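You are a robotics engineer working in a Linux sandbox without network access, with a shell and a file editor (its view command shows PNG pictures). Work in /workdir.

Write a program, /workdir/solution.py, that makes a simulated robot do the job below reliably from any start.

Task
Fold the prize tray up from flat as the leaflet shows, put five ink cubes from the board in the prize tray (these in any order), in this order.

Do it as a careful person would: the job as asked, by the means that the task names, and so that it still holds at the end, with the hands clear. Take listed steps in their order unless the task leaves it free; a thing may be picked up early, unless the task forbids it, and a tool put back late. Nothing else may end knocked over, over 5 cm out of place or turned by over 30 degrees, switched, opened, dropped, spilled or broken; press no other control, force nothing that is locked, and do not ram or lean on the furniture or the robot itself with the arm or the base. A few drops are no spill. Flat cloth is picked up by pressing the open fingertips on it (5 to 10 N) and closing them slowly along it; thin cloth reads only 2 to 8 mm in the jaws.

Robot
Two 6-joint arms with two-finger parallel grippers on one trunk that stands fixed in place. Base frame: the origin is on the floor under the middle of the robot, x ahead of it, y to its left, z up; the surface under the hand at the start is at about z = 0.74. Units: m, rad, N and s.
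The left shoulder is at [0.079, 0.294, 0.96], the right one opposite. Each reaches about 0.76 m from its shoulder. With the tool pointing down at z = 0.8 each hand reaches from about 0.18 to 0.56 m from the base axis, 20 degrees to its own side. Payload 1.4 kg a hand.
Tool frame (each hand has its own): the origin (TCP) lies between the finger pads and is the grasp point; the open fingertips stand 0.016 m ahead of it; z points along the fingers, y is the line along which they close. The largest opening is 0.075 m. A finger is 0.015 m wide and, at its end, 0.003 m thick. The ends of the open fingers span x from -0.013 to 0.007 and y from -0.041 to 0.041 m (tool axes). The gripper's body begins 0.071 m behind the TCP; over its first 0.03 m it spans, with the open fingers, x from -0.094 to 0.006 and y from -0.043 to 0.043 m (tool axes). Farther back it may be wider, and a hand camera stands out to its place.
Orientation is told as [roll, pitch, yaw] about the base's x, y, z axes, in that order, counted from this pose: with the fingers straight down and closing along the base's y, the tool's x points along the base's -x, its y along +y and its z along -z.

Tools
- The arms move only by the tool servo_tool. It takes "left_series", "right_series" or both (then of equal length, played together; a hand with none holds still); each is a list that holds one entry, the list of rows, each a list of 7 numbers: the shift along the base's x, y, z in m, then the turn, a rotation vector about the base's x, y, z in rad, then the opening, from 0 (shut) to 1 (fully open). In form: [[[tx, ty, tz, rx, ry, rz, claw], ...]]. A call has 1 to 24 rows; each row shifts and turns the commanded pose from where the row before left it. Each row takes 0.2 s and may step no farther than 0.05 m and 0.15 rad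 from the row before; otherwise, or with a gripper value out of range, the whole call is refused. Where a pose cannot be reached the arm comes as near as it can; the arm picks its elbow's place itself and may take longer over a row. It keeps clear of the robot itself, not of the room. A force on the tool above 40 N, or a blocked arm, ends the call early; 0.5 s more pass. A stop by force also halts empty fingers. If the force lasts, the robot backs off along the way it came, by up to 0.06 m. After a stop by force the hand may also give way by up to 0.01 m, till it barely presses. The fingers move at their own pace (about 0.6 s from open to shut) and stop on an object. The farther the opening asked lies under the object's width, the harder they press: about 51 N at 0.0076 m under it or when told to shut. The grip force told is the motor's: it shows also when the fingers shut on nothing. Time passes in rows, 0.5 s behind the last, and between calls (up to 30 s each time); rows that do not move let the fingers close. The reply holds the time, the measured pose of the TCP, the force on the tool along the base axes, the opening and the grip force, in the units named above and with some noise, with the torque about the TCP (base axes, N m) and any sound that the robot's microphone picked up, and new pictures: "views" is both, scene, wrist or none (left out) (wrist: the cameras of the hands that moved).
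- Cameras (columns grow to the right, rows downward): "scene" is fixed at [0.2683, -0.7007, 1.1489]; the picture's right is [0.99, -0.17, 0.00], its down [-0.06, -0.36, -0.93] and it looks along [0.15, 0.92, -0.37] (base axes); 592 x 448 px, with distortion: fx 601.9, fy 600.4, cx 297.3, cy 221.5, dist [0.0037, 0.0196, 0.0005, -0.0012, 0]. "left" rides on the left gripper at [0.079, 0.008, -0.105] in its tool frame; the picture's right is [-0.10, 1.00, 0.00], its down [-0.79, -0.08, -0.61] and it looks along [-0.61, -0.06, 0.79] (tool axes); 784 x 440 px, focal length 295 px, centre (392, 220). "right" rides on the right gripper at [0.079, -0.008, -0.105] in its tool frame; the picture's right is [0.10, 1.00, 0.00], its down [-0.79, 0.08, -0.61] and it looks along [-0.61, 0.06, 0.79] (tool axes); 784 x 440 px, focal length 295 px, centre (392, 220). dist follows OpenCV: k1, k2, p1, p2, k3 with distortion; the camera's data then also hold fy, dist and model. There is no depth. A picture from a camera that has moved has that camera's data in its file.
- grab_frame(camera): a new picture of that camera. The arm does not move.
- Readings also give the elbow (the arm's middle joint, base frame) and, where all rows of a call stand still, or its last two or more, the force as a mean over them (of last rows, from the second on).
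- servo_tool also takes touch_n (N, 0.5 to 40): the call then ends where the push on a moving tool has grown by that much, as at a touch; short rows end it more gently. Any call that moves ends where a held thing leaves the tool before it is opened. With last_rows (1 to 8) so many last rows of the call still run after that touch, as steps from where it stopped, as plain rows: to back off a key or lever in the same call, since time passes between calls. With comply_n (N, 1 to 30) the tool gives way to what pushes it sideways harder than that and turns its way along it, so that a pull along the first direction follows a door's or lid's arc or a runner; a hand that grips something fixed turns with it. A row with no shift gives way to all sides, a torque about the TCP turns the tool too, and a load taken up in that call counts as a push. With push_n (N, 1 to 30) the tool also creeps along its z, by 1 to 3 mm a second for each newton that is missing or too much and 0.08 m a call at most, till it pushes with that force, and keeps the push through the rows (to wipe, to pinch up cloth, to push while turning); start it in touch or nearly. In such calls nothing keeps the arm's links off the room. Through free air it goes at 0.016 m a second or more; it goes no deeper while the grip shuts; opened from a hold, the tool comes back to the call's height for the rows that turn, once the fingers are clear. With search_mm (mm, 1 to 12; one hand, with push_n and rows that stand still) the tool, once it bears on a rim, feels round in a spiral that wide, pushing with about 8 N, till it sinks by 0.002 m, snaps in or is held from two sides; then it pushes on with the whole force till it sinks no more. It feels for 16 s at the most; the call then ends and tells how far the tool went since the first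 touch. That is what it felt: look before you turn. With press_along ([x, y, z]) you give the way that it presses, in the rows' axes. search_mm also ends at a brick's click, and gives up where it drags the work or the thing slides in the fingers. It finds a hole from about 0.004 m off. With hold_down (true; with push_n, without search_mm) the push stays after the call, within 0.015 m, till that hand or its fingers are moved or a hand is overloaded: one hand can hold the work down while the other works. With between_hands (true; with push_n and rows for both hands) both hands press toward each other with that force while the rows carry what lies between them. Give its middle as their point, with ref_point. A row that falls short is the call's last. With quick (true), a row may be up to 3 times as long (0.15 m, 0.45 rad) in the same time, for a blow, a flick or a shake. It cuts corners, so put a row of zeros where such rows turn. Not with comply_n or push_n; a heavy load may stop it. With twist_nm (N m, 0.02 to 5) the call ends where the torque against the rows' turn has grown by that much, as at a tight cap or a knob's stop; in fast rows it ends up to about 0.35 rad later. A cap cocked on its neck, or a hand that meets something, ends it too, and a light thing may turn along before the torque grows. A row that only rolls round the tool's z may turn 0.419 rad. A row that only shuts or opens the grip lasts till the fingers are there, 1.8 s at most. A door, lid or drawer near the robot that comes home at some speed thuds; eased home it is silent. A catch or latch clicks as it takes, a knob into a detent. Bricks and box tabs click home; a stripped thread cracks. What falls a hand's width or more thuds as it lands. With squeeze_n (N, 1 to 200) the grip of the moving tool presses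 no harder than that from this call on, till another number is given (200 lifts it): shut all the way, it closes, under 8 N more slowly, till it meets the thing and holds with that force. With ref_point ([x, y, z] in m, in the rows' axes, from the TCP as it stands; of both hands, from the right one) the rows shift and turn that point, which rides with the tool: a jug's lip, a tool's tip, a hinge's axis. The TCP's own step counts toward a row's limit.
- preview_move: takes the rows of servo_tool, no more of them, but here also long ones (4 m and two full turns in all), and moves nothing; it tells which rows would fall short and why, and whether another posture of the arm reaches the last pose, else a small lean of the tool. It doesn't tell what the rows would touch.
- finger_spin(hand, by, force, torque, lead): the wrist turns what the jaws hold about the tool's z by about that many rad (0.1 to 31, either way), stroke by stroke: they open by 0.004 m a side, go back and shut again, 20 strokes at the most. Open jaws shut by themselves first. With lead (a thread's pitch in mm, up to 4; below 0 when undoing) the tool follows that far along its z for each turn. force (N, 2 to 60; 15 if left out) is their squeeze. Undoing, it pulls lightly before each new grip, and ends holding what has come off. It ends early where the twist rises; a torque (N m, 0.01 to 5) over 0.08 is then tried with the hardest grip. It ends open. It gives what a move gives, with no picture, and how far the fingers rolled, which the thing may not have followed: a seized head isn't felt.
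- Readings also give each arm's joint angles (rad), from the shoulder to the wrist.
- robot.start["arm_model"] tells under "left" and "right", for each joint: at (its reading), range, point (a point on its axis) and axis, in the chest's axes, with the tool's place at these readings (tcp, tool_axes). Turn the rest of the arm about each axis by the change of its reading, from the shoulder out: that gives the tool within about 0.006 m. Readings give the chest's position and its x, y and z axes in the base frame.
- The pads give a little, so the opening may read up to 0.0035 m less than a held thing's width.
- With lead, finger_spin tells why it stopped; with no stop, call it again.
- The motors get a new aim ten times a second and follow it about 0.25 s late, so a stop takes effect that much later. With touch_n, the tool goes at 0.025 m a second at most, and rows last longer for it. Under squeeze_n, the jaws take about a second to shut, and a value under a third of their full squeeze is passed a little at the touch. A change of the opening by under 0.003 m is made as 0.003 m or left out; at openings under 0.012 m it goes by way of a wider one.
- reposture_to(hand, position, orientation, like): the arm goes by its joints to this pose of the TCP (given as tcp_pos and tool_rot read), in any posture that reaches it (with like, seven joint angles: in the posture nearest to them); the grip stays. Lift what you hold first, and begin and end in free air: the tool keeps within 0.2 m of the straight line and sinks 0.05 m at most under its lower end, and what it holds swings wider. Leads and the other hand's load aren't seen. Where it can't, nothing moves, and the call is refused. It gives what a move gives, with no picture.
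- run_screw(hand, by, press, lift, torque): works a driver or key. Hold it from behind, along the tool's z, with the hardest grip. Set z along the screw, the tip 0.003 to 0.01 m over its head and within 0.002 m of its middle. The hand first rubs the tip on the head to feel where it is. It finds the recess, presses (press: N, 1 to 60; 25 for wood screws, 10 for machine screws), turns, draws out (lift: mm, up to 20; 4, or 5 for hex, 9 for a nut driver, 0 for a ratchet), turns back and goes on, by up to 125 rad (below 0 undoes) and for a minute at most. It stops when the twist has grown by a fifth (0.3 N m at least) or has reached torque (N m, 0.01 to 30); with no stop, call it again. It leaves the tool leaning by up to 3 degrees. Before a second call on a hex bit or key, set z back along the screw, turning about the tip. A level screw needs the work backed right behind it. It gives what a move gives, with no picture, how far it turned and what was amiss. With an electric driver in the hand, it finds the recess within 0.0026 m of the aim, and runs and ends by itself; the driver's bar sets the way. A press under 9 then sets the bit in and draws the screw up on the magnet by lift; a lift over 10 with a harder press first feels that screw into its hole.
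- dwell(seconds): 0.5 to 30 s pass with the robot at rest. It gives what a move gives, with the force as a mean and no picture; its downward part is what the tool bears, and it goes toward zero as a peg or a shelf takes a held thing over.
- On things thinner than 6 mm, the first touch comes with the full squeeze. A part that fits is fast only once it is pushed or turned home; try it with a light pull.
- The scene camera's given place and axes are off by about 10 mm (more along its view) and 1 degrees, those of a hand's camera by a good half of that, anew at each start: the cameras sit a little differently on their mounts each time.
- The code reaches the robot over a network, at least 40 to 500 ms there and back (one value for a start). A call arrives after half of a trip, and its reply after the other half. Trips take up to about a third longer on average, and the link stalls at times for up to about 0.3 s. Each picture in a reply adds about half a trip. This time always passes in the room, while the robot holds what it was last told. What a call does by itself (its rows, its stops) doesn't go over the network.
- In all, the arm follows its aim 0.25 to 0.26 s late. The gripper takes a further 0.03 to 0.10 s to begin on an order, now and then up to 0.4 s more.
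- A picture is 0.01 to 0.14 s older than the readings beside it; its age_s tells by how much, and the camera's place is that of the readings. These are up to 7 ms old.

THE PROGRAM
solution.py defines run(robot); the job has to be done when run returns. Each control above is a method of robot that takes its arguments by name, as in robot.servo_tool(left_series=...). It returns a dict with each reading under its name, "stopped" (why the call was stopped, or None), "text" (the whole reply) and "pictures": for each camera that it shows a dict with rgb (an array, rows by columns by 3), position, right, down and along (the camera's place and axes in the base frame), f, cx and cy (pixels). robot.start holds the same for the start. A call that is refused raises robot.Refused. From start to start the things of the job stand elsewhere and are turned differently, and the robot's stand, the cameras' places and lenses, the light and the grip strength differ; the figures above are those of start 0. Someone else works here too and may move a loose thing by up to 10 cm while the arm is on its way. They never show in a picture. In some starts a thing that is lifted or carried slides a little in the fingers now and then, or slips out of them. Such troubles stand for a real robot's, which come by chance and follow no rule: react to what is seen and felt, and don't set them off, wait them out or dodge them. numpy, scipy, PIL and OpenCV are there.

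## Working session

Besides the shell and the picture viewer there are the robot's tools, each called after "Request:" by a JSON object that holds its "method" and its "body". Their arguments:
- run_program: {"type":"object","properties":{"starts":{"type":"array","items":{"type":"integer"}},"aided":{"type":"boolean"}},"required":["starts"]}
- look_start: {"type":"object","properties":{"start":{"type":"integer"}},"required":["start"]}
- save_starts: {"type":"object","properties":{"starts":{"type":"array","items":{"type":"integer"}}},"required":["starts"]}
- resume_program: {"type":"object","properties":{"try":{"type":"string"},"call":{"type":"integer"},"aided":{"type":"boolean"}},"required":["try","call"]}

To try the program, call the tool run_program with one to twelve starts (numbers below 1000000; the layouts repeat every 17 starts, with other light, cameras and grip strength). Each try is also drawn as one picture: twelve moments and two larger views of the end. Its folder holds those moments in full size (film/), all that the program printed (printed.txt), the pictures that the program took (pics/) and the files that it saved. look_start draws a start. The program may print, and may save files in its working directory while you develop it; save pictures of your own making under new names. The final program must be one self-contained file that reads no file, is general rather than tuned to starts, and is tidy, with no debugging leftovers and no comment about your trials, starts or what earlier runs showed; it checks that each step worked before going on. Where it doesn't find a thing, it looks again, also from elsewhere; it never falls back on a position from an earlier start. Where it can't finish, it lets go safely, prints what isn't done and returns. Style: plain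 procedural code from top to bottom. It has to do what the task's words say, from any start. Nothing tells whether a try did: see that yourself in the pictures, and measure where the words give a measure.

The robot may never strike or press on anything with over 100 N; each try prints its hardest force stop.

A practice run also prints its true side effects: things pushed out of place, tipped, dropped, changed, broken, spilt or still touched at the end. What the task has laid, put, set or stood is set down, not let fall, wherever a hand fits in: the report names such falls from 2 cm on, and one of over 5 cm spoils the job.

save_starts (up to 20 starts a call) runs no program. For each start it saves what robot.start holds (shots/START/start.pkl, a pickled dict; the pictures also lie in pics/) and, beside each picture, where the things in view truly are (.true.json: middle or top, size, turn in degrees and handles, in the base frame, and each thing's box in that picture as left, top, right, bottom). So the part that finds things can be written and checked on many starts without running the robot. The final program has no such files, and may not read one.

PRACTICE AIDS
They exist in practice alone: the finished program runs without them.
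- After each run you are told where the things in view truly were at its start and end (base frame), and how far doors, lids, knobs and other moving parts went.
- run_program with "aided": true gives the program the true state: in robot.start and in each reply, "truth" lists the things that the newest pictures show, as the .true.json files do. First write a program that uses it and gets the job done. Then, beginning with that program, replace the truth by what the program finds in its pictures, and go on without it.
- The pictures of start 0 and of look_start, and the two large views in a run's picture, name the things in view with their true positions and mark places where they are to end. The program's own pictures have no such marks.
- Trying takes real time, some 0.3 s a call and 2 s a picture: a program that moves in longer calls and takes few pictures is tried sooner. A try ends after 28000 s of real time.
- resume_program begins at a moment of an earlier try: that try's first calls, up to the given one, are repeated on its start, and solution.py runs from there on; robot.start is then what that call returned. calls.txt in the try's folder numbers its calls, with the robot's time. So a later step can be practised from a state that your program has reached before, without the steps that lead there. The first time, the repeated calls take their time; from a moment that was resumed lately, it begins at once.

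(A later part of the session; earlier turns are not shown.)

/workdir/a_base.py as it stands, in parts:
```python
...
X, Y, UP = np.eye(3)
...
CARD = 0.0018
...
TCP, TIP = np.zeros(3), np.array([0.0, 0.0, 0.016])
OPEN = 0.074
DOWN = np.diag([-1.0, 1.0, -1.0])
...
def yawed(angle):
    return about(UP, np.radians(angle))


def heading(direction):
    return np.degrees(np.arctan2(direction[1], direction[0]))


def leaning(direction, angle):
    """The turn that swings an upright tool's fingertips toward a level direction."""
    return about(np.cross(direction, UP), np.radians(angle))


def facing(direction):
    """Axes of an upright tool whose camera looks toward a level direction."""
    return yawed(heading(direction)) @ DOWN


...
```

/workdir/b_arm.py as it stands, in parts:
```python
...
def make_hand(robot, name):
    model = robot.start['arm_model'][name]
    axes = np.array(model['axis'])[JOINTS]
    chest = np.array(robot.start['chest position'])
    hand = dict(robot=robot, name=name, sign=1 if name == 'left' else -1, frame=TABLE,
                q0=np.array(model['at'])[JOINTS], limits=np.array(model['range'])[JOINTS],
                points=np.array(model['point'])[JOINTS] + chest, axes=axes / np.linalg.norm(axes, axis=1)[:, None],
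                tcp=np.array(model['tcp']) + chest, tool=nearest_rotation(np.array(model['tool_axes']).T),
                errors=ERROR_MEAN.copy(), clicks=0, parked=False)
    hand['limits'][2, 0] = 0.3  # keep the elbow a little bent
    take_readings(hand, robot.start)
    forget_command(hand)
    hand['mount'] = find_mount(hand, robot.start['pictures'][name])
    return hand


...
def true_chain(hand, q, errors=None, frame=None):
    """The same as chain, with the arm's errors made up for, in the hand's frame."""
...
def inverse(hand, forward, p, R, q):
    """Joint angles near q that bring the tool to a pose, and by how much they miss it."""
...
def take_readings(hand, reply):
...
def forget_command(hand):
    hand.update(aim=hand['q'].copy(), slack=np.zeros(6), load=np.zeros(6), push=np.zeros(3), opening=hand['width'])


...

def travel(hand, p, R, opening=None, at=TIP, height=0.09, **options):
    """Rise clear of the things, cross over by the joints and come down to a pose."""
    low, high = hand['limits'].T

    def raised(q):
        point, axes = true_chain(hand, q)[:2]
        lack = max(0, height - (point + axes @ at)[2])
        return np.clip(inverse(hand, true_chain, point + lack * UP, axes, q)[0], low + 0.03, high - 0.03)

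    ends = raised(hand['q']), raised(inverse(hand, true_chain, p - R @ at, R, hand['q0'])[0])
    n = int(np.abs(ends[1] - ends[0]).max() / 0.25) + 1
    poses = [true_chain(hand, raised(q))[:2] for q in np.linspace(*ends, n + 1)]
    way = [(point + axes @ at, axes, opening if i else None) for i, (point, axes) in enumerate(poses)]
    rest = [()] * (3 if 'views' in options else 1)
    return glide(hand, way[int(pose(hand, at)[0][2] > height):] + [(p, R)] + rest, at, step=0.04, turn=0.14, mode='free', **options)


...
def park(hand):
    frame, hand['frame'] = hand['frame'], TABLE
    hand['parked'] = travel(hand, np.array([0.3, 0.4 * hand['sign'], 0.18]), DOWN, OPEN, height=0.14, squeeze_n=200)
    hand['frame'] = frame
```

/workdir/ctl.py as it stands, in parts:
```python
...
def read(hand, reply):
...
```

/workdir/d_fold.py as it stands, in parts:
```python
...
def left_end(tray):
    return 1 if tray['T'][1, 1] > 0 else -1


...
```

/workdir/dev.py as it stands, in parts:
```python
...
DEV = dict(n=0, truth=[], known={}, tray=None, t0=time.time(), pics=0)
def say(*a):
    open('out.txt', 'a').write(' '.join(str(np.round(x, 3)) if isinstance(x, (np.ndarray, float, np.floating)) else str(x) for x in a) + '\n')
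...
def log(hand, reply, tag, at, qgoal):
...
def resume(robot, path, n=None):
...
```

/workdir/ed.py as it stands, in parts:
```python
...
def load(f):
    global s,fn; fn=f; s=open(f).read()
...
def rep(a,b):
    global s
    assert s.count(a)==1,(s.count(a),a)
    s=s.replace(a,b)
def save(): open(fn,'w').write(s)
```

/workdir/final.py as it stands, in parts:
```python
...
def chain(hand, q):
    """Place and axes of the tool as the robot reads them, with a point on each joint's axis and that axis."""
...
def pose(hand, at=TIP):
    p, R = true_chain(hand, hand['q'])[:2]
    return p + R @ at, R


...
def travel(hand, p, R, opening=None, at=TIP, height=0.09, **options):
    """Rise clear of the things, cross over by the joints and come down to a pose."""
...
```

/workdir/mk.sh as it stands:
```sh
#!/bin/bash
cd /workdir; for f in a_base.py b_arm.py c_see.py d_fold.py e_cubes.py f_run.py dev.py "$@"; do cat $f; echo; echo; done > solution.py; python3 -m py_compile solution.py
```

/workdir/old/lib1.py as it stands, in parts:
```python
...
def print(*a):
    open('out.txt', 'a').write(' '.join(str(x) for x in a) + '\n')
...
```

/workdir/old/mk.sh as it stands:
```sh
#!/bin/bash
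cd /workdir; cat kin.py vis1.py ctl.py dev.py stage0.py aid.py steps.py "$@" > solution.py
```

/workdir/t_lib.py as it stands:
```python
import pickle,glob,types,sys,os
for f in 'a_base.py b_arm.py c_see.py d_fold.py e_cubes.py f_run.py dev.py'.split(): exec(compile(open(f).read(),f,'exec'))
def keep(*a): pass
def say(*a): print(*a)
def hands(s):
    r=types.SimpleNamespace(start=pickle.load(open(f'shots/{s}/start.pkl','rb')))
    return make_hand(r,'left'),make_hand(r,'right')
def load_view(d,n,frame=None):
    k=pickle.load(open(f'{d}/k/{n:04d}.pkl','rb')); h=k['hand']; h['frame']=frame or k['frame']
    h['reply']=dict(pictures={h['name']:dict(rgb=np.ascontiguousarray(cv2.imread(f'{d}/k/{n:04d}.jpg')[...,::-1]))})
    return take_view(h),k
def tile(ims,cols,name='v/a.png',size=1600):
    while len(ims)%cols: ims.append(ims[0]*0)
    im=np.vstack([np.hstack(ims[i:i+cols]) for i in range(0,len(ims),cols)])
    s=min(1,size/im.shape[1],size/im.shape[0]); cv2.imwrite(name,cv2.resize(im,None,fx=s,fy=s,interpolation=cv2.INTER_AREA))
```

Request:
{"method": "run_program", "body": {"starts": [91], "aided": true}}

```text
start 91: the program ran to its end; ended at 40 s after 14 calls; force stops 0; side effects: none; picture: runs/077_start91/film.png
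truly, at the start (base frame, m): prize tray middle [0.453, 0.238, 0.741], turned -83.0 degrees; ink cube middle [0.393, -0.052, 0.76], turned -89.0 degrees; prize tray inside top [0.457, 0.238, 0.742], turned -83.0 degrees; ink cube middle [0.474, -0.014, 0.76], turned -87.0 degrees; ink cube middle [0.313, -0.051, 0.76], turned -96.0 degrees; ink cube middle [0.394, 0.026, 0.76], turned -95.0 degrees; ink cube middle [0.314, 0.027, 0.76], turned -88.0 degrees; prize tray front wall middle [0.368, 0.228, 0.741], turned to 0.0 degrees (shut 90.0, open 0.0); board middle [0.394, -0.013, 0.745], turned -91.0 degrees; prize tray left front ear middle [0.355, 0.348, 0.741], turned to 0.0 degrees (shut 90.0, open 0.0); prize tray right front ear middle [0.384, 0.108, 0.741], turned to 0.0 degrees (shut 90.0, open 0.0); prize tray left outer wall middle [0.439, 0.355, 0.741], turned to 0.0 degrees (shut 90.0, open 0.0); leaf-stamped t-shirt middle [0.448, -0.256, 0.77], its own corners (two of the hem, then the upper outer ends) [[0.467, -0.208, 0.742], [0.462, -0.273, 0.741], [0.465, -0.34, 0.741], [0.409, -0.194, 0.741]], the middle of its top edge [0.437, -0.309, 0.767], 21% lying open; prize tray left wall top middle [0.436, 0.379, 0.741], turned to 0.0 degrees (shut 90.0, open 0.0); prize tray left inner wall middle [0.434, 0.403, 0.741], turned to 0.0 degrees (shut 90.0, open 0.0); prize tray right outer wall middle [0.467, 0.121, 0.741], turned to -0.0 degrees (shut 90.0, open 0.0)
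truly, at the end (base frame, m): prize tray middle [0.452, 0.238, 0.741], turned -83.0 degrees; ink cube middle [0.393, -0.052, 0.76], turned -89.0 degrees; prize tray inside top [0.456, 0.238, 0.742], turned -83.0 degrees; ink cube middle [0.474, -0.014, 0.76], turned -87.0 degrees; ink cube middle [0.313, -0.051, 0.76], turned -96.0 degrees; ink cube middle [0.394, 0.026, 0.76], turned -95.0 degrees; ink cube middle [0.314, 0.027, 0.76], turned -88.0 degrees; prize tray front wall middle [0.367, 0.227, 0.741], turned to 0.0 degrees (shut 90.0, open 0.0); prize tray back wall middle [0.537, 0.248, 0.741], turned to 0.0 degrees (shut 90.0, open 0.0); prize tray left outer wall middle [0.438, 0.355, 0.741], turned to 0.0 degrees (shut 90.0, open 0.0); prize tray right outer wall middle [0.466, 0.121, 0.741], turned to 0.0 degrees (shut 90.0, open 0.0); prize tray left wall top middle [0.435, 0.379, 0.741], turned to -0.0 degrees (shut 90.0, open 0.0); prize tray left front ear middle [0.354, 0.348, 0.741], turned to 0.0 degrees (shut 90.0, open 0.0); prize tray left back ear middle [0.521, 0.368, 0.741], turned to 0.0 degrees (shut 90.0, open 0.0); prize tray right wall top middle [0.469, 0.096, 0.741], turned to -0.0 degrees (shut 90.0, open 0.0); prize tray right front ear middle [0.383, 0.107, 0.741], turned to 0.0 degrees (shut 90.0, open 0.0)
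truly, parts that move: prize tray front wall turns from 90 (shut) to 0 (open) degrees: 0 at the start, 0 to 0 on the way, 0 at the end; prize tray left front ear turns from 90 (shut) to 0 (open) degrees: 0 at the start, 0 to 0 on the way, 0 at the end; prize tray right front ear turns from 90 (shut) to 0 (open) degrees: 0 at the start, 0 to 0 on the way, 0 at the end; prize tray left outer wall turns from 90 (shut) to 0 (open) degrees: 0 at the start, 0 to 0 on the way, 0 at the end; prize tray left wall top turns from 90 (shut) to 0 (open) degrees: 0 at the start, 0 to 0 on the way, -0 at the end; prize tray left inner wall turns from 90 (shut) to 0 (open) degrees: 0 at the start, 0 to 0 on the way, 0 at the end; prize tray right outer wall turns from 90 (shut) to 0 (open) degrees: -0 at the start, -0 to -0 on the way, 0 at the end; prize tray back wall turns from 90 (shut) to 0 (open) degrees: 0 at the start, 0 to 0 on the way, 0 at the end
```

```bash
cd /workdir; cat runs/077_start91/out.txt | grep -v "^[0-9]" | cut -c1-400
```

```text
False stopped in row 19 (left hand): the arm was blocked (hand on something outside); the commanded pose is now the measured one [0.3045, -0.4024, 0.9319] [-0.014, 0.005, -0.004] [-0.333, 0.148, 0.0, 1.859, 1.136, 1.587, -0.33]
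    [0.3045, -0.4024, 0.9319] [-0.014, 0.005, -0.004]
False stopped in row 18 (left hand): the arm was blocked (hand on something outside); the commanded pose is now the measured one [0.3045, -0.4025, 0.9319] [-0.014, 0.005, -0.004] [-0.333, 0.148, 0.0, 1.859, 1.134, 1.587, -0.33]
    [0.3046, -0.4024, 0.9319] [-0.014, 0.005, -0.004]
False stopped in row 18 (left hand): the arm was blocked (hand on something outside); the commanded pose is now the measured one [0.3046, -0.4024, 0.9319] [-0.014, 0.005, -0.004] [-0.333, 0.148, 0.0, 1.859, 1.134, 1.587, -0.33]
    [0.3046, -0.4024, 0.9319] [-0.014, 0.005, -0.004]
False stopped in row 19 (left hand): the arm was blocked (hand on something outside); the commanded pose is now the measured one [0.3045, -0.4024, 0.9319] [-0.014, 0.005, -0.004] [-0.333, 0.148, 0.0, 1.859, 1.134, 1.587, -0.33]
    [0.3046, -0.4024, 0.9319] [-0.014, 0.005, -0.004]
False stopped in row 18 (left hand): the arm was blocked (hand on something outside); the commanded pose is now the measured one [0.3046, -0.4024, 0.9319] [-0.014, 0.005, -0.004] [-0.333, 0.147, 0.0, 1.859, 1.134, 1.587, -0.33]
    [0.3045, -0.4024, 0.9319] [-0.014, 0.005, -0.004]
False stopped in row 18 (left hand): the arm was blocked (hand on something outside); the commanded pose is now the measured one [0.3045, -0.4024, 0.9319] [-0.014, 0.005, -0.004] [-0.333, 0.147, 0.0, 1.859, 1.134, 1.587, -0.33]
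    [0.3045, -0.4024, 0.9319] [-0.014, 0.005, -0.004]
```

```bash
cd /workdir; ls runs/075_start91/film; python3 - <<'E'
exec(open('t_lib.py').read())
fs=sorted(glob.glob('runs/075_start91/film/*.png'))
tile([cv2.imread(f) for f in fs[:12]],4)
E
```

```text
00_0s.png
01_49s.png
02_95s.png
03_134s.png
04_191s.png
05_269s.png
06_377s.png
07_523s.png
08_722s.png
09_849s.png
10_994s.png
11_1105s.png
```

View /workdir/v/a.png

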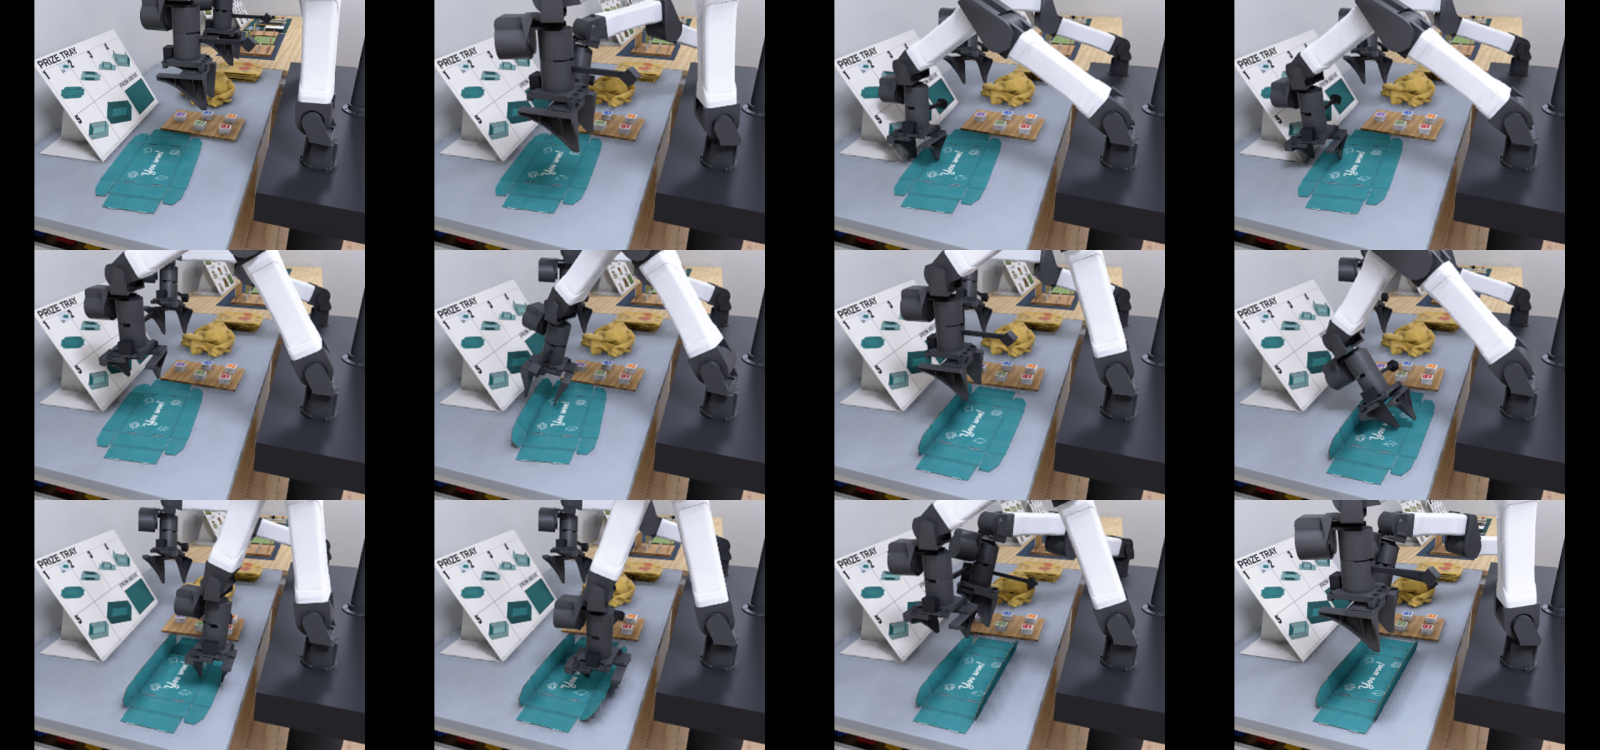

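```bash
cd /workdir; python3 - <<'E'
exec(open('t_lib.py').read())
fs=sorted(glob.glob('runs/075_start91/film/*.png'))
ims=[cv2.imread(fs[i]) for i in (2,4,5,6,7,8,9,10)]; print(ims[0].shape)
tile([im[:250,150:550] for im in ims],4)
E
awk '$1==68||$1==104||$1==127||$1==151||$1==176||$1==268||$1==313||$1==342||$1==349' runs/075_start91/calls.txt
```

```text
(400, 640, 3)
68 184.0 s servo_tool
104 267.3 s servo_tool
127 326.3 s servo_tool
151 390.9 s servo_tool
176 445.6 s servo_tool
268 645.9 s servo_tool
313 741.6 s servo_tool
342 800.8 s servo_tool
349 815.4 s servo_tool
```

View /workdir/v/a.png

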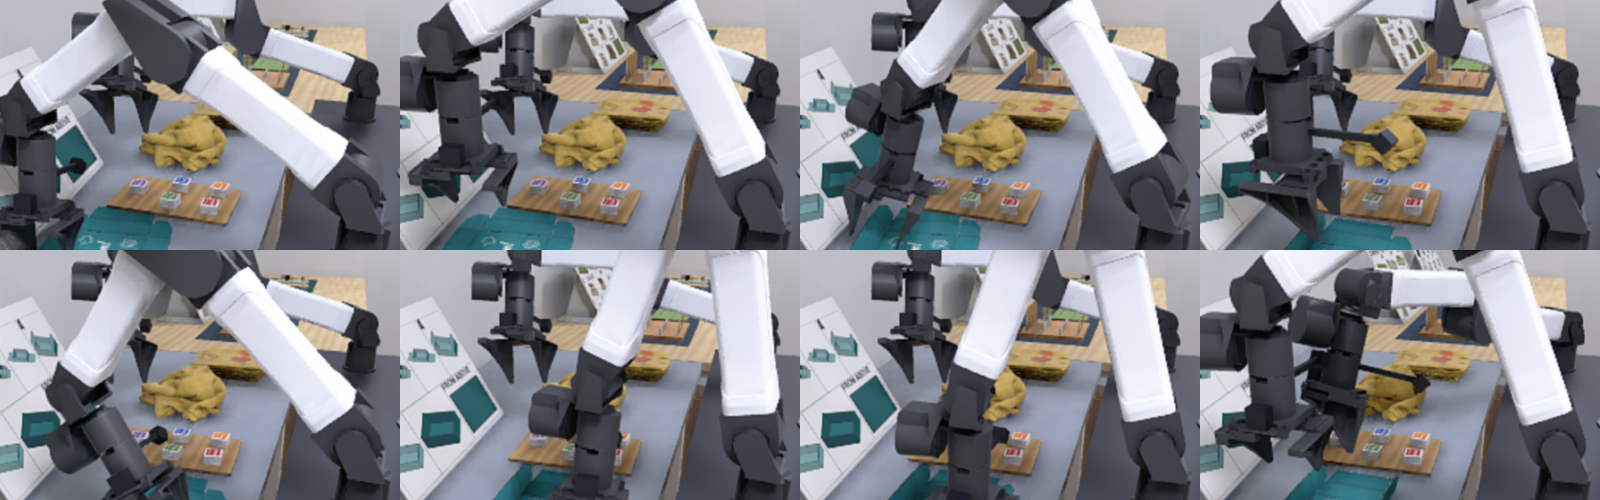

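```bash
cd /workdir; cat > x91.py <<'E'
def run(robot):
    left, right, tray = resume(robot, '/workdir/runs/075_start91/walls.pkl')
    old = pickle.load(open('/workdir/runs/075_start91/walls.pkl', 'rb'))[2][1]
    say('saved q', old['q'], 'now', right['q'], robot.start['right_joint angles'], robot.start['right_tcp_pos'], 'saved tcp', chain(right, old['q'])[0], old['slack'], old['width'], right['width'])
    say(robot.start['text'])
    k = pickle.load(open('/workdir/runs/075_start91/k/0402.pkl', 'rb')); tray.update(c=k['frame']['c'], T=k['frame']['T'])
    right['q'] = old['q']
    end = left_end(tray)
    spot = -0.066 * end * Y + CARD * UP
    R = leaning(yawed(-25) @ (end * Y), 26) @ facing(end * X)
    orig = robot.servo_tool
    def spy(**kw):
        if 'right_series' in kw:
            say('preview', robot.preview_move(right_series=kw['right_series'])['text'][:1500])
        return orig(**kw)
    right['robot'] = type('P', (), dict(servo_tool=staticmethod(spy)))
    ok = travel(right, spot - 0.07 * R[:, 2], R, 0.0, views='wrist', squeeze_n=200)
    say(ok, right['q'], right['aim'], pose(right)[0]); say(right['reply']['text'])
    d = np.array([0.079, -0.294, 0]) - np.array(right['reply']['right_tcp_pos']) * [1, 1, 0]; d = d / np.linalg.norm(d) * 0.02
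    for i in range(3):
        r = robot.servo_tool(right_series=[[[*map(float, d), 0, 0, 0, 0]] * 2 + [[0] * 7]])
        say(r['right_joint angles'], r['right_tcp_pos'], r['stopped'], r['text'][-300:])
E
./mk.sh x91.py
```

```text
(no output)
```

Request:
{"method": "resume_program", "body": {"try": "075_start91", "call": 403, "aided": true}}

```text
start 91: the program ran to its end; ended at 963 s after 5 calls; force stops 9, the hardest at 40 N; side effects: none; picture: runs/078_start91/film.png
truly, at the start (base frame, m): prize tray middle [0.453, 0.238, 0.741], turned -83.0 degrees; ink cube middle [0.393, -0.052, 0.76], turned -89.0 degrees; prize tray inside top [0.457, 0.238, 0.742], turned -83.0 degrees; ink cube middle [0.474, -0.014, 0.76], turned -87.0 degrees; ink cube middle [0.313, -0.051, 0.76], turned -96.0 degrees; ink cube middle [0.394, 0.026, 0.76], turned -95.0 degrees; ink cube middle [0.314, 0.027, 0.76], turned -88.0 degrees; prize tray front wall middle [0.368, 0.228, 0.741], turned to 0.0 degrees (shut 90.0, open 0.0); board middle [0.394, -0.013, 0.745], turned -91.0 degrees; prize tray left front ear middle [0.355, 0.348, 0.741], turned to 0.0 degrees (shut 90.0, open 0.0); prize tray right front ear middle [0.384, 0.108, 0.741], turned to 0.0 degrees (shut 90.0, open 0.0); prize tray left outer wall middle [0.439, 0.355, 0.741], turned to 0.0 degrees (shut 90.0, open 0.0); leaf-stamped t-shirt middle [0.448, -0.256, 0.77], its own corners (two of the hem, then the upper outer ends) [[0.467, -0.208, 0.742], [0.462, -0.273, 0.741], [0.465, -0.34, 0.741], [0.409, -0.194, 0.741]], the middle of its top edge [0.437, -0.309, 0.767], 21% lying open; prize tray left wall top middle [0.436, 0.379, 0.741], turned to 0.0 degrees (shut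 90.0, open 0.0); prize tray left inner wall middle [0.434, 0.403, 0.741], turned to 0.0 degrees (shut 90.0, open 0.0); prize tray right outer wall middle [0.467, 0.121, 0.741], turned to -0.0 degrees (shut 90.0, open 0.0)
truly, at the end (base frame, m): prize tray middle [0.384, 0.276, 0.741], turned -91.0 degrees; ink cube middle [0.392, -0.046, 0.76], turned -85.0 degrees; prize tray inside top [0.388, 0.276, 0.742], turned -91.0 degrees; ink cube middle [0.47, -0.004, 0.76], turned -83.0 degrees; ink cube middle [0.312, -0.05, 0.76], turned -92.0 degrees; ink cube middle [0.388, 0.031, 0.76], turned -91.0 degrees; ink cube middle [0.309, 0.027, 0.76], turned -84.0 degrees; prize tray right outer wall middle [0.382, 0.158, 0.741], turned to 0.3 degrees (shut 90.0, open 0.0); prize tray right front ear middle [0.315, 0.155, 0.761], turned to -1.3 degrees (shut 90.0, open 0.0); prize tray right wall top middle [0.382, 0.133, 0.741], turned to -0.1 degrees (shut 90.0, open 0.0); prize tray right back ear middle [0.45, 0.154, 0.761], turned to -0.7 degrees (shut 90.0, open 0.0); prize tray right inner wall middle [0.382, 0.109, 0.741], turned to 0.0 degrees (shut 90.0, open 0.0); prize tray left inner wall middle [0.385, 0.442, 0.741], turned to -0.0 degrees (shut 90.0, open 0.0); prize tray left wall top middle [0.385, 0.418, 0.741], turned to -0.1 degrees (shut 90.0, open 0.0); prize tray front wall middle [0.316, 0.276, 0.763], turned to 80.3 degrees (shut 90.0, open 0.0); prize tray left back ear middle [0.452, 0.396, 0.761], turned to -0.7 degrees (shut 90.0, open 0.0)
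truly, parts that move: prize tray front wall turns from 90 (shut) to 0 (open) degrees: 0 at the start, 0 to 139.1 on the way, 80.3 at the end; prize tray left front ear turns from 90 (shut) to 0 (open) degrees: 0 at the start, -3.7 to 0.5 on the way, -1.3 at the end; prize tray right front ear turns from 90 (shut) to 0 (open) degrees: 0 at the start, -3.7 to 1.3 on the way, -1.3 at the end; prize tray left outer wall turns from 90 (shut) to 0 (open) degrees: 0 at the start, 0 to 0.7 on the way, 0.1 at the end; prize tray left wall top turns from 90 (shut) to 0 (open) degrees: 0 at the start, -0.1 to 0 on the way, -0.1 at the end; prize tray left inner wall turns from 90 (shut) to 0 (open) degrees: 0 at the start, 0 to 0 on the way, -0 at the end; prize tray right outer wall turns from 90 (shut) to 0 (open) degrees: -0 at the start, -0.5 to 0.5 on the way, 0.3 at the end; prize tray back wall turns from 90 (shut) to 0 (open) degrees: 0 at the start, 0 to 143.8 on the way, 80.5 at the end
```

```bash
cd /workdir; b=$(ls runs | sort | tail -1); cat runs/$b/out.txt | cut -c1-700
```

```text
saved q [ 0.42   1.194  0.379  1.481  1.094 -1.041] now [ 0.416  1.263  0.241  1.543  1.095 -1.038] [0.417, 1.264, 0.0, 0.241, 1.543, 1.096, -1.037] [0.5117, -0.0538, 0.8761] saved tcp [ 0.508 -0.053  0.877] [0. 0. 0. 0. 0. 0.] 0.074 0.074
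time: 953.9
left_tcp_pos: [0.3845, 0.4528, 0.878]
left_tool_rot: [0.035, -0.012, -0.075]
left_wrist_force: [-3.4, -1.7, -0.9]
left_mean force: [-4.02, -1.07, -0.53]
left_torque: [-0.03, -0.02, 0.05]
left_width: 0.0743
left_grip_force: 0.0
left_joint angles: [-0.375, 0.511, 0.0, 1.587, 1.018, 1.597, -0.45]
left_elbow: [0.199, 0.355, 1.1899]
right_tcp_pos: [0.5117, -0.0538, 0.8761]
right_tool_rot: [0.168, -0.457, 1.438]
right_wrist_force: [0.3, -0.1, 0.4]
right_mean force: [-0.3, 0.15, 0.07]
right_torque: [-0.01, -0.02, 0.02]
right_width: 0.0743
right_grip_force: 0.1
right_joint angles: [0.417, 1.264, 0.0, 0.241, 1.543, 1.096, -1.037]
right_elbow: [0.3079, -0.19, 1.0398]
left joints allow a turn about the tool's z of: [1.571, -2.618]
chest position: [0.0001, 0.0002, 0.9601]
chest axes: [[1.0, 0.0, 0.0], [0.0, 1.0, 0.0], [0.0, 0.0, 1.0]]
stops so far: 10, the hardest at 40 N
preview every row is in reach
True [0.897 1.435 0.031 1.331 1.443 0.864] [0.905 0.979 1.078 0.632 1.447 0.905] [-0.004 -0.089  0.091]
time: 958.9
left_tcp_pos: [0.3846, 0.4529, 0.8781]
left_tool_rot: [0.035, -0.012, -0.075]
left_wrist_force: [-4.2, -1.5, -0.8]
left_mean force: [-3.71, -1.84, -0.26]
left_torque: [0.02, -0.05, 0.03]
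left_width: 0.0743
left_grip_force: 0.0
left_joint angles: [-0.375, 0.513, 0.0, 1.585, 1.019, 1.597, -0.45]
left_elbow: [0.199, 0.355, 1.1899]
right_tcp_pos: [0.3739, 0.1809, 0.8508]
right_tool_rot: [0.345, -0.129, 0.033]
right_wrist_force: [4.1, 4.5, 3.1]
right_mean force: [4.11, 4.25, 2.83]
right_torque: [-0.04, 0.05, 0.04]
right_width: 0.0
right_grip_force: 45.4
right_joint angles: [0.899, 1.433, 0.0, 0.033, 1.33, 1.443, 0.866]
right_elbow: [0.2351, -0.0797, 0.9959]
right joints allow a turn about the tool's z of: [1.047, -2.967]
chest position: [0.0001, 0.0002, 0.9601]
chest axes: [[1.0, 0.0, 0.0], [0.0, 1.0, 0.0], [0.0, 0.0, 1.0]]
stops so far: 10, the hardest at 40 N
[0.899, 1.433, 0.0, 0.033, 1.33, 1.443, 0.866] [0.3739, 0.181, 0.8508] None ngles: [0.899, 1.433, 0.0, 0.033, 1.33, 1.443, 0.866]
right_elbow: [0.2351, -0.0797, 0.9959]
right joints allow a turn about the tool's z of: [1.047, -2.967]
chest position: [0.0001, 0.0002, 0.9601]
chest axes: [[1.0, 0.0, 0.0], [0.0, 1.0, 0.0], [0.0, 0.0, 1.0]]
stops so far: 10, the hardest at 40 N
[0.897, 1.433, 0.0, 0.031, 1.33, 1.443, 0.864] [0.3742, 0.1808, 0.8513] stopped in row 3 (right hand): the arm was blocked; the commanded pose is now the measured one 1]
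right joints allow a turn about the tool's z of: [0.0, 0.0]
chest position: [0.0001, 0.0002, 0.9601]
chest axes: [[1.0, 0.0, 0.0], [0.0, 1.0, 0.0], [0.0, 0.0, 1.0]]
stops so far: 11, the hardest at 40 N
stopped in row 3 (right hand): the arm was blocked; the commanded pose is now the measured one
[0.897, 1.433, 0.0, 0.031, 1.33, 1.443, 0.864] [0.3743, 0.1807, 0.8511] None e arm can: row 1 (row 1: joint 3 at its end (1 is at the shoulder); short by 0.019 m and 0.0 rad)
right joints allow a turn about the tool's z of: [0.0, 0.0]
chest position: [0.0001, 0.0002, 0.9601]
chest axes: [[1.0, 0.0, 0.0], [0.0, 1.0, 0.0], [0.0, 0.0, 1.0]]
stops so far: 11, the hardest at 40 N
```

```bash
cd /workdir; cat ed.py; cat > e1.py <<'E'
exec(open('ed.py').read())
load('b_arm.py')
rep("hand['limits'][2, 0] = 0.3  # keep the elbow a little bent", "hand['limits'][2, 0] = 0.4  # keep the elbow bent")
rep('''def travel(hand, p, R, opening=None, at=TIP, height=0.09, **options):
    """Rise clear of the things, cross over by the joints and come down to a pose."""
    low, high = hand['limits'].T

    def raised(q):
        point, axes = true_chain(hand, q)[:2]
        lack = max(0, height - (point + axes @ at)[2])
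        return np.clip(inverse(hand, true_chain, point + lack * UP, axes, q)[0], low + 0.03, high - 0.03)

''', '''def toward_shoulder(hand, forward, q):
    p, _, points, _ = forward(hand, q)
    return yawed(heading(points[0] - p)) @ X


def bend_elbow(hand):
    """Draw an arm that has come to be stretched out back by its joints, as rows would lock its elbow."""
    name, robot = hand['name'], hand['robot']
    position = hand['reply'][name + '_tcp_pos'] + 0.05 * UP + 0.08 * toward_shoulder(hand, chain, hand['q'])
    take_readings(hand, robot.reposture_to(hand=name, position=position.tolist(), orientation=list(hand['reply'][name + '_tool_rot']),
                                           like=list(robot.start[name + '_joint angles'])))
    log(hand, hand['reply'], 'UNBENT', TIP, hand['q'])  # DEV
    forget_command(hand)


def travel(hand, p, R, opening=None, at=TIP, height=0.09, **options):
    """Rise clear of the things, cross over by the joints and come down to a pose."""
    low, high = hand['limits'].T
    if hand['q'][2] < low[2] - 0.08:
        bend_elbow(hand)

    def raised(q):
        point, axes = true_chain(hand, q)[:2]
        point = point + max(0, height - (point + axes @ at)[2]) * UP
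        for back in np.arange(0, 0.1, 0.008):
            goal, miss = inverse(hand, true_chain, point + back * toward_shoulder(hand, true_chain, q), axes, q)
            if miss < 1e-3 and goal[2] > low[2] + 0.03:
                break
        return np.clip(goal, low + 0.03, high - 0.03)

''')
rep('''    hand['parked'] = travel(hand, np.array([0.3, 0.4 * hand['sign'], 0.18]), DOWN, OPEN, height=0.14, squeeze_n=200)
''', '''    hand['parked'] = any(travel(hand, np.array([0.3, 0.4 * hand['sign'], 0.18]), DOWN, OPEN, height=0.14, squeeze_n=200) for _ in range(3))
''')
save()
E
python3 e1.py; cat > x91.py <<'E'
def run(robot):
    left, right, tray = resume(robot, '/workdir/runs/075_start91/walls.pkl')
    right['limits'][2, 0] = 0.4
    k = pickle.load(open('/workdir/runs/075_start91/k/0402.pkl', 'rb')); tray.update(c=k['frame']['c'], T=k['frame']['T'])
    end = left_end(tray)
    spot = -0.066 * end * Y + CARD * UP
    R = leaning(yawed(-25) @ (end * Y), 26) @ facing(end * X)
    ok = travel(right, spot - 0.07 * R[:, 2], R, 0.0, views='wrist', squeeze_n=200)
    say(ok, right['q'], right['aim'], pose(right)[0])
    d = -toward_shoulder(right, chain, right['q']) * 0.03 + 0.01 * UP
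    for i in range(3):
        r = robot.servo_tool(right_series=[[[*map(float, d), 0, 0, 0, 0]] * 2 + [[0] * 7]])
        say(r['right_joint angles'], r['right_tcp_pos'], r['stopped'])
    take_readings(right, r); forget_command(right)
    park(right)
    say(right['parked'], right['q'], right['reply']['right_tcp_pos'])
E
./mk.sh x91.py; grep -n "park\|reach" runs/075_start91/out.txt | head -5 | cut -c1-300; head -30 runs/075_start91/out.txt | cut -c1-300
```

```text
import re
def load(f):
    global s,fn; fn=f; s=open(f).read()
def sub(name,new):
    global s
    m=re.search(r'^def %s\(.*?(?=^\n\n(def |# |[A-Z_]+ =)|\Z)'%name,s,re.S|re.M)
    assert m,name
    s=s[:m.start()]+new.lstrip('\n')+s[m.end():]
    s=re.sub(r'\n{4,}','\n\n\n',s)
def rep(a,b):
    global s
    assert s.count(a)==1,(s.count(a),a)
    s=s.replace(a,b)
def save(): open(fn,'w').write(s)
16:18  r at 497,-54,121 e 197,346,-59 F -5,-3,0 w74.3   right hand out of reach, approached as far as the arm can: row 4 (row 4: joint 4 at its end (1 is at the shoulder); short by 0.005 m and 0.017 rad) | 453,238,-83 
127:    raise ValueError('the %s hand cannot reach a place that it needs' % hand['name'])
128:ValueError: the right hand cannot reach a place that it needs
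134:    park(holder)
136:  File "solution.py", line 322, in park
find 0.604 [0.036 0.132 0.   ] 2.0
sight left 1 1 0.00
sight left 2 2 0.28
sight left 3 3 0.58
sight left 4 4 0.74
sight left 5 5 0.85
sight left 6 6 1.07
sight left 7 7 1.09
sight right 1 1 0.03
sight right 2 2 0.43
sight right 3 3 0.48
sight right 4 4 0.81
sight right 5 5 0.91
sight right 6 6 0.92
sight right 7 7 1.04
18  r at 497,-54,121 e 197,346,-59 F -5,-3,0 w74.3   right hand out of reach, approached as far as the arm can: row 4 (row 4: joint 4 at its end (1 is at the shoulder); short by 0.005 m and 0.017 rad) | 453,238,-83 
STATE cal call 19 real 68 cpu 11
21 == 453,238,-83 
30 LIFT v1 rest -2.0 wall x1 w38.4 g0 rolled 36 l at 61,-7,21 e -7,-0,-7 F -5,2,22 w28.1 H1  | 454,238,-83 
33 == 446,237,-82 
39 LIFT v2 rest 1.0 wall x1 w58.4 g5 rolled 36 l at 56,2,27 e -6,-2,-6 F -3,1,17 w44.5 H0  | 449,238,-83 
42 == 448,238,-82 
48 LIFT v3 rest 1.0 wall x1 w56.5 g8 rolled 36 l at 61,2,26 e -2,-2,-6 F -1,1,15 w42.0 H1  | 449,239,-83 
51 == 448,239,-83 
60 LIFT v4 rest 1.0 wall x1 w38.4 g0 rolled 36 l at 57,-6,22 e -6,-0,-6 F -4,2,19 w28.3 H1  | 449,239,-83 
63 == 448,239,-83 
68  l at 76,1,18 e 3,0,2 F 1,0,1 w65.7 H0 STOP stopped in row 3 (left hand): the force on the tool passed its limit a | 449,239,-83 
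71 == 449,239,-83 
77 LIFT v6 rest 2.0 wall x1 w63.0 g10 rolled 36 l at 52,1,27 e -5,-0,-6 F -3,1,18 w45.6 H-0  | 450,240,-83 bw:13 
80 == 448,239,-83 bw:13 
```

Request:
{"method": "resume_program", "body": {"try": "075_start91", "call": 403, "aided": true}}

```text
start 91: the program ran to its end; ended at 969 s after 6 calls; force stops 0; side effects: none; picture: runs/079_start91/film.png
truly, at the start (base frame, m): prize tray middle [0.453, 0.238, 0.741], turned -83.0 degrees; ink cube middle [0.393, -0.052, 0.76], turned -89.0 degrees; prize tray inside top [0.457, 0.238, 0.742], turned -83.0 degrees; ink cube middle [0.474, -0.014, 0.76], turned -87.0 degrees; ink cube middle [0.313, -0.051, 0.76], turned -96.0 degrees; ink cube middle [0.394, 0.026, 0.76], turned -95.0 degrees; ink cube middle [0.314, 0.027, 0.76], turned -88.0 degrees; prize tray front wall middle [0.368, 0.228, 0.741], turned to 0.0 degrees (shut 90.0, open 0.0); board middle [0.394, -0.013, 0.745], turned -91.0 degrees; prize tray left front ear middle [0.355, 0.348, 0.741], turned to 0.0 degrees (shut 90.0, open 0.0); prize tray right front ear middle [0.384, 0.108, 0.741], turned to 0.0 degrees (shut 90.0, open 0.0); prize tray left outer wall middle [0.439, 0.355, 0.741], turned to 0.0 degrees (shut 90.0, open 0.0); leaf-stamped t-shirt middle [0.448, -0.256, 0.77], its own corners (two of the hem, then the upper outer ends) [[0.467, -0.208, 0.742], [0.462, -0.273, 0.741], [0.465, -0.34, 0.741], [0.409, -0.194, 0.741]], the middle of its top edge [0.437, -0.309, 0.767], 21% lying open; prize tray left wall top middle [0.436, 0.379, 0.741], turned to 0.0 degrees (shut 90.0, open 0.0); prize tray left inner wall middle [0.434, 0.403, 0.741], turned to 0.0 degrees (shut 90.0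, open 0.0); prize tray right outer wall middle [0.467, 0.121, 0.741], turned to -0.0 degrees (shut 90.0, open 0.0)
truly, at the end (base frame, m): prize tray middle [0.384, 0.276, 0.741], turned -91.0 degrees; ink cube middle [0.392, -0.046, 0.76], turned -85.0 degrees; prize tray inside top [0.388, 0.276, 0.742], turned -91.0 degrees; ink cube middle [0.47, -0.004, 0.76], turned -83.0 degrees; ink cube middle [0.312, -0.05, 0.76], turned -92.0 degrees; ink cube middle [0.388, 0.031, 0.76], turned -91.0 degrees; ink cube middle [0.309, 0.027, 0.76], turned -84.0 degrees; prize tray left inner wall middle [0.385, 0.442, 0.741], turned to -0.0 degrees (shut 90.0, open 0.0); prize tray left wall top middle [0.385, 0.418, 0.741], turned to -0.1 degrees (shut 90.0, open 0.0); prize tray left back ear middle [0.452, 0.396, 0.761], turned to -0.7 degrees (shut 90.0, open 0.0); prize tray left front ear middle [0.317, 0.397, 0.761], turned to -1.3 degrees (shut 90.0, open 0.0); prize tray left outer wall middle [0.385, 0.394, 0.741], turned to 0.1 degrees (shut 90.0, open 0.0); prize tray back wall middle [0.451, 0.275, 0.763], turned to 80.5 degrees (shut 90.0, open 0.0); prize tray front wall middle [0.316, 0.276, 0.763], turned to 80.3 degrees (shut 90.0, open 0.0); folded yellow t-shirt middle [0.4, -0.565, 0.771], turned -89.0 degrees; leaf-stamped t-shirt middle [0.448, -0.256, 0.77], its own corners (two of the hem, then the upper outer ends) [[0.467, -0.208, 0.742], [0.462, -0.273, 0.741], [0.465, -0.34, 0.741], [0.409, -0.194, 0.741]], the middle of its top edge [0.437, -0.309, 0.767], 21% lying open
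truly, parts that move: prize tray front wall turns from 90 (shut) to 0 (open) degrees: 0 at the start, 0 to 80.3 on the way, 80.3 at the end; prize tray left front ear turns from 90 (shut) to 0 (open) degrees: 0 at the start, -1.3 to 0 on the way, -1.3 at the end; prize tray right front ear turns from 90 (shut) to 0 (open) degrees: 0 at the start, -1.3 to 0 on the way, -1.3 at the end; prize tray left outer wall turns from 90 (shut) to 0 (open) degrees: 0 at the start, 0 to 0.1 on the way, 0.1 at the end; prize tray left wall top turns from 90 (shut) to 0 (open) degrees: 0 at the start, -0.1 to 0 on the way, -0.1 at the end; prize tray left inner wall turns from 90 (shut) to 0 (open) degrees: 0 at the start, 0 to 0 on the way, -0 at the end; prize tray right outer wall turns from 90 (shut) to 0 (open) degrees: -0 at the start, -0 to 0.3 on the way, 0.3 at the end; prize tray left back ear turns from 90 (shut) to 0 (open) degrees: -0.7 at the start, -0.7 to -0.7 on the way, -0.7 at the end
```

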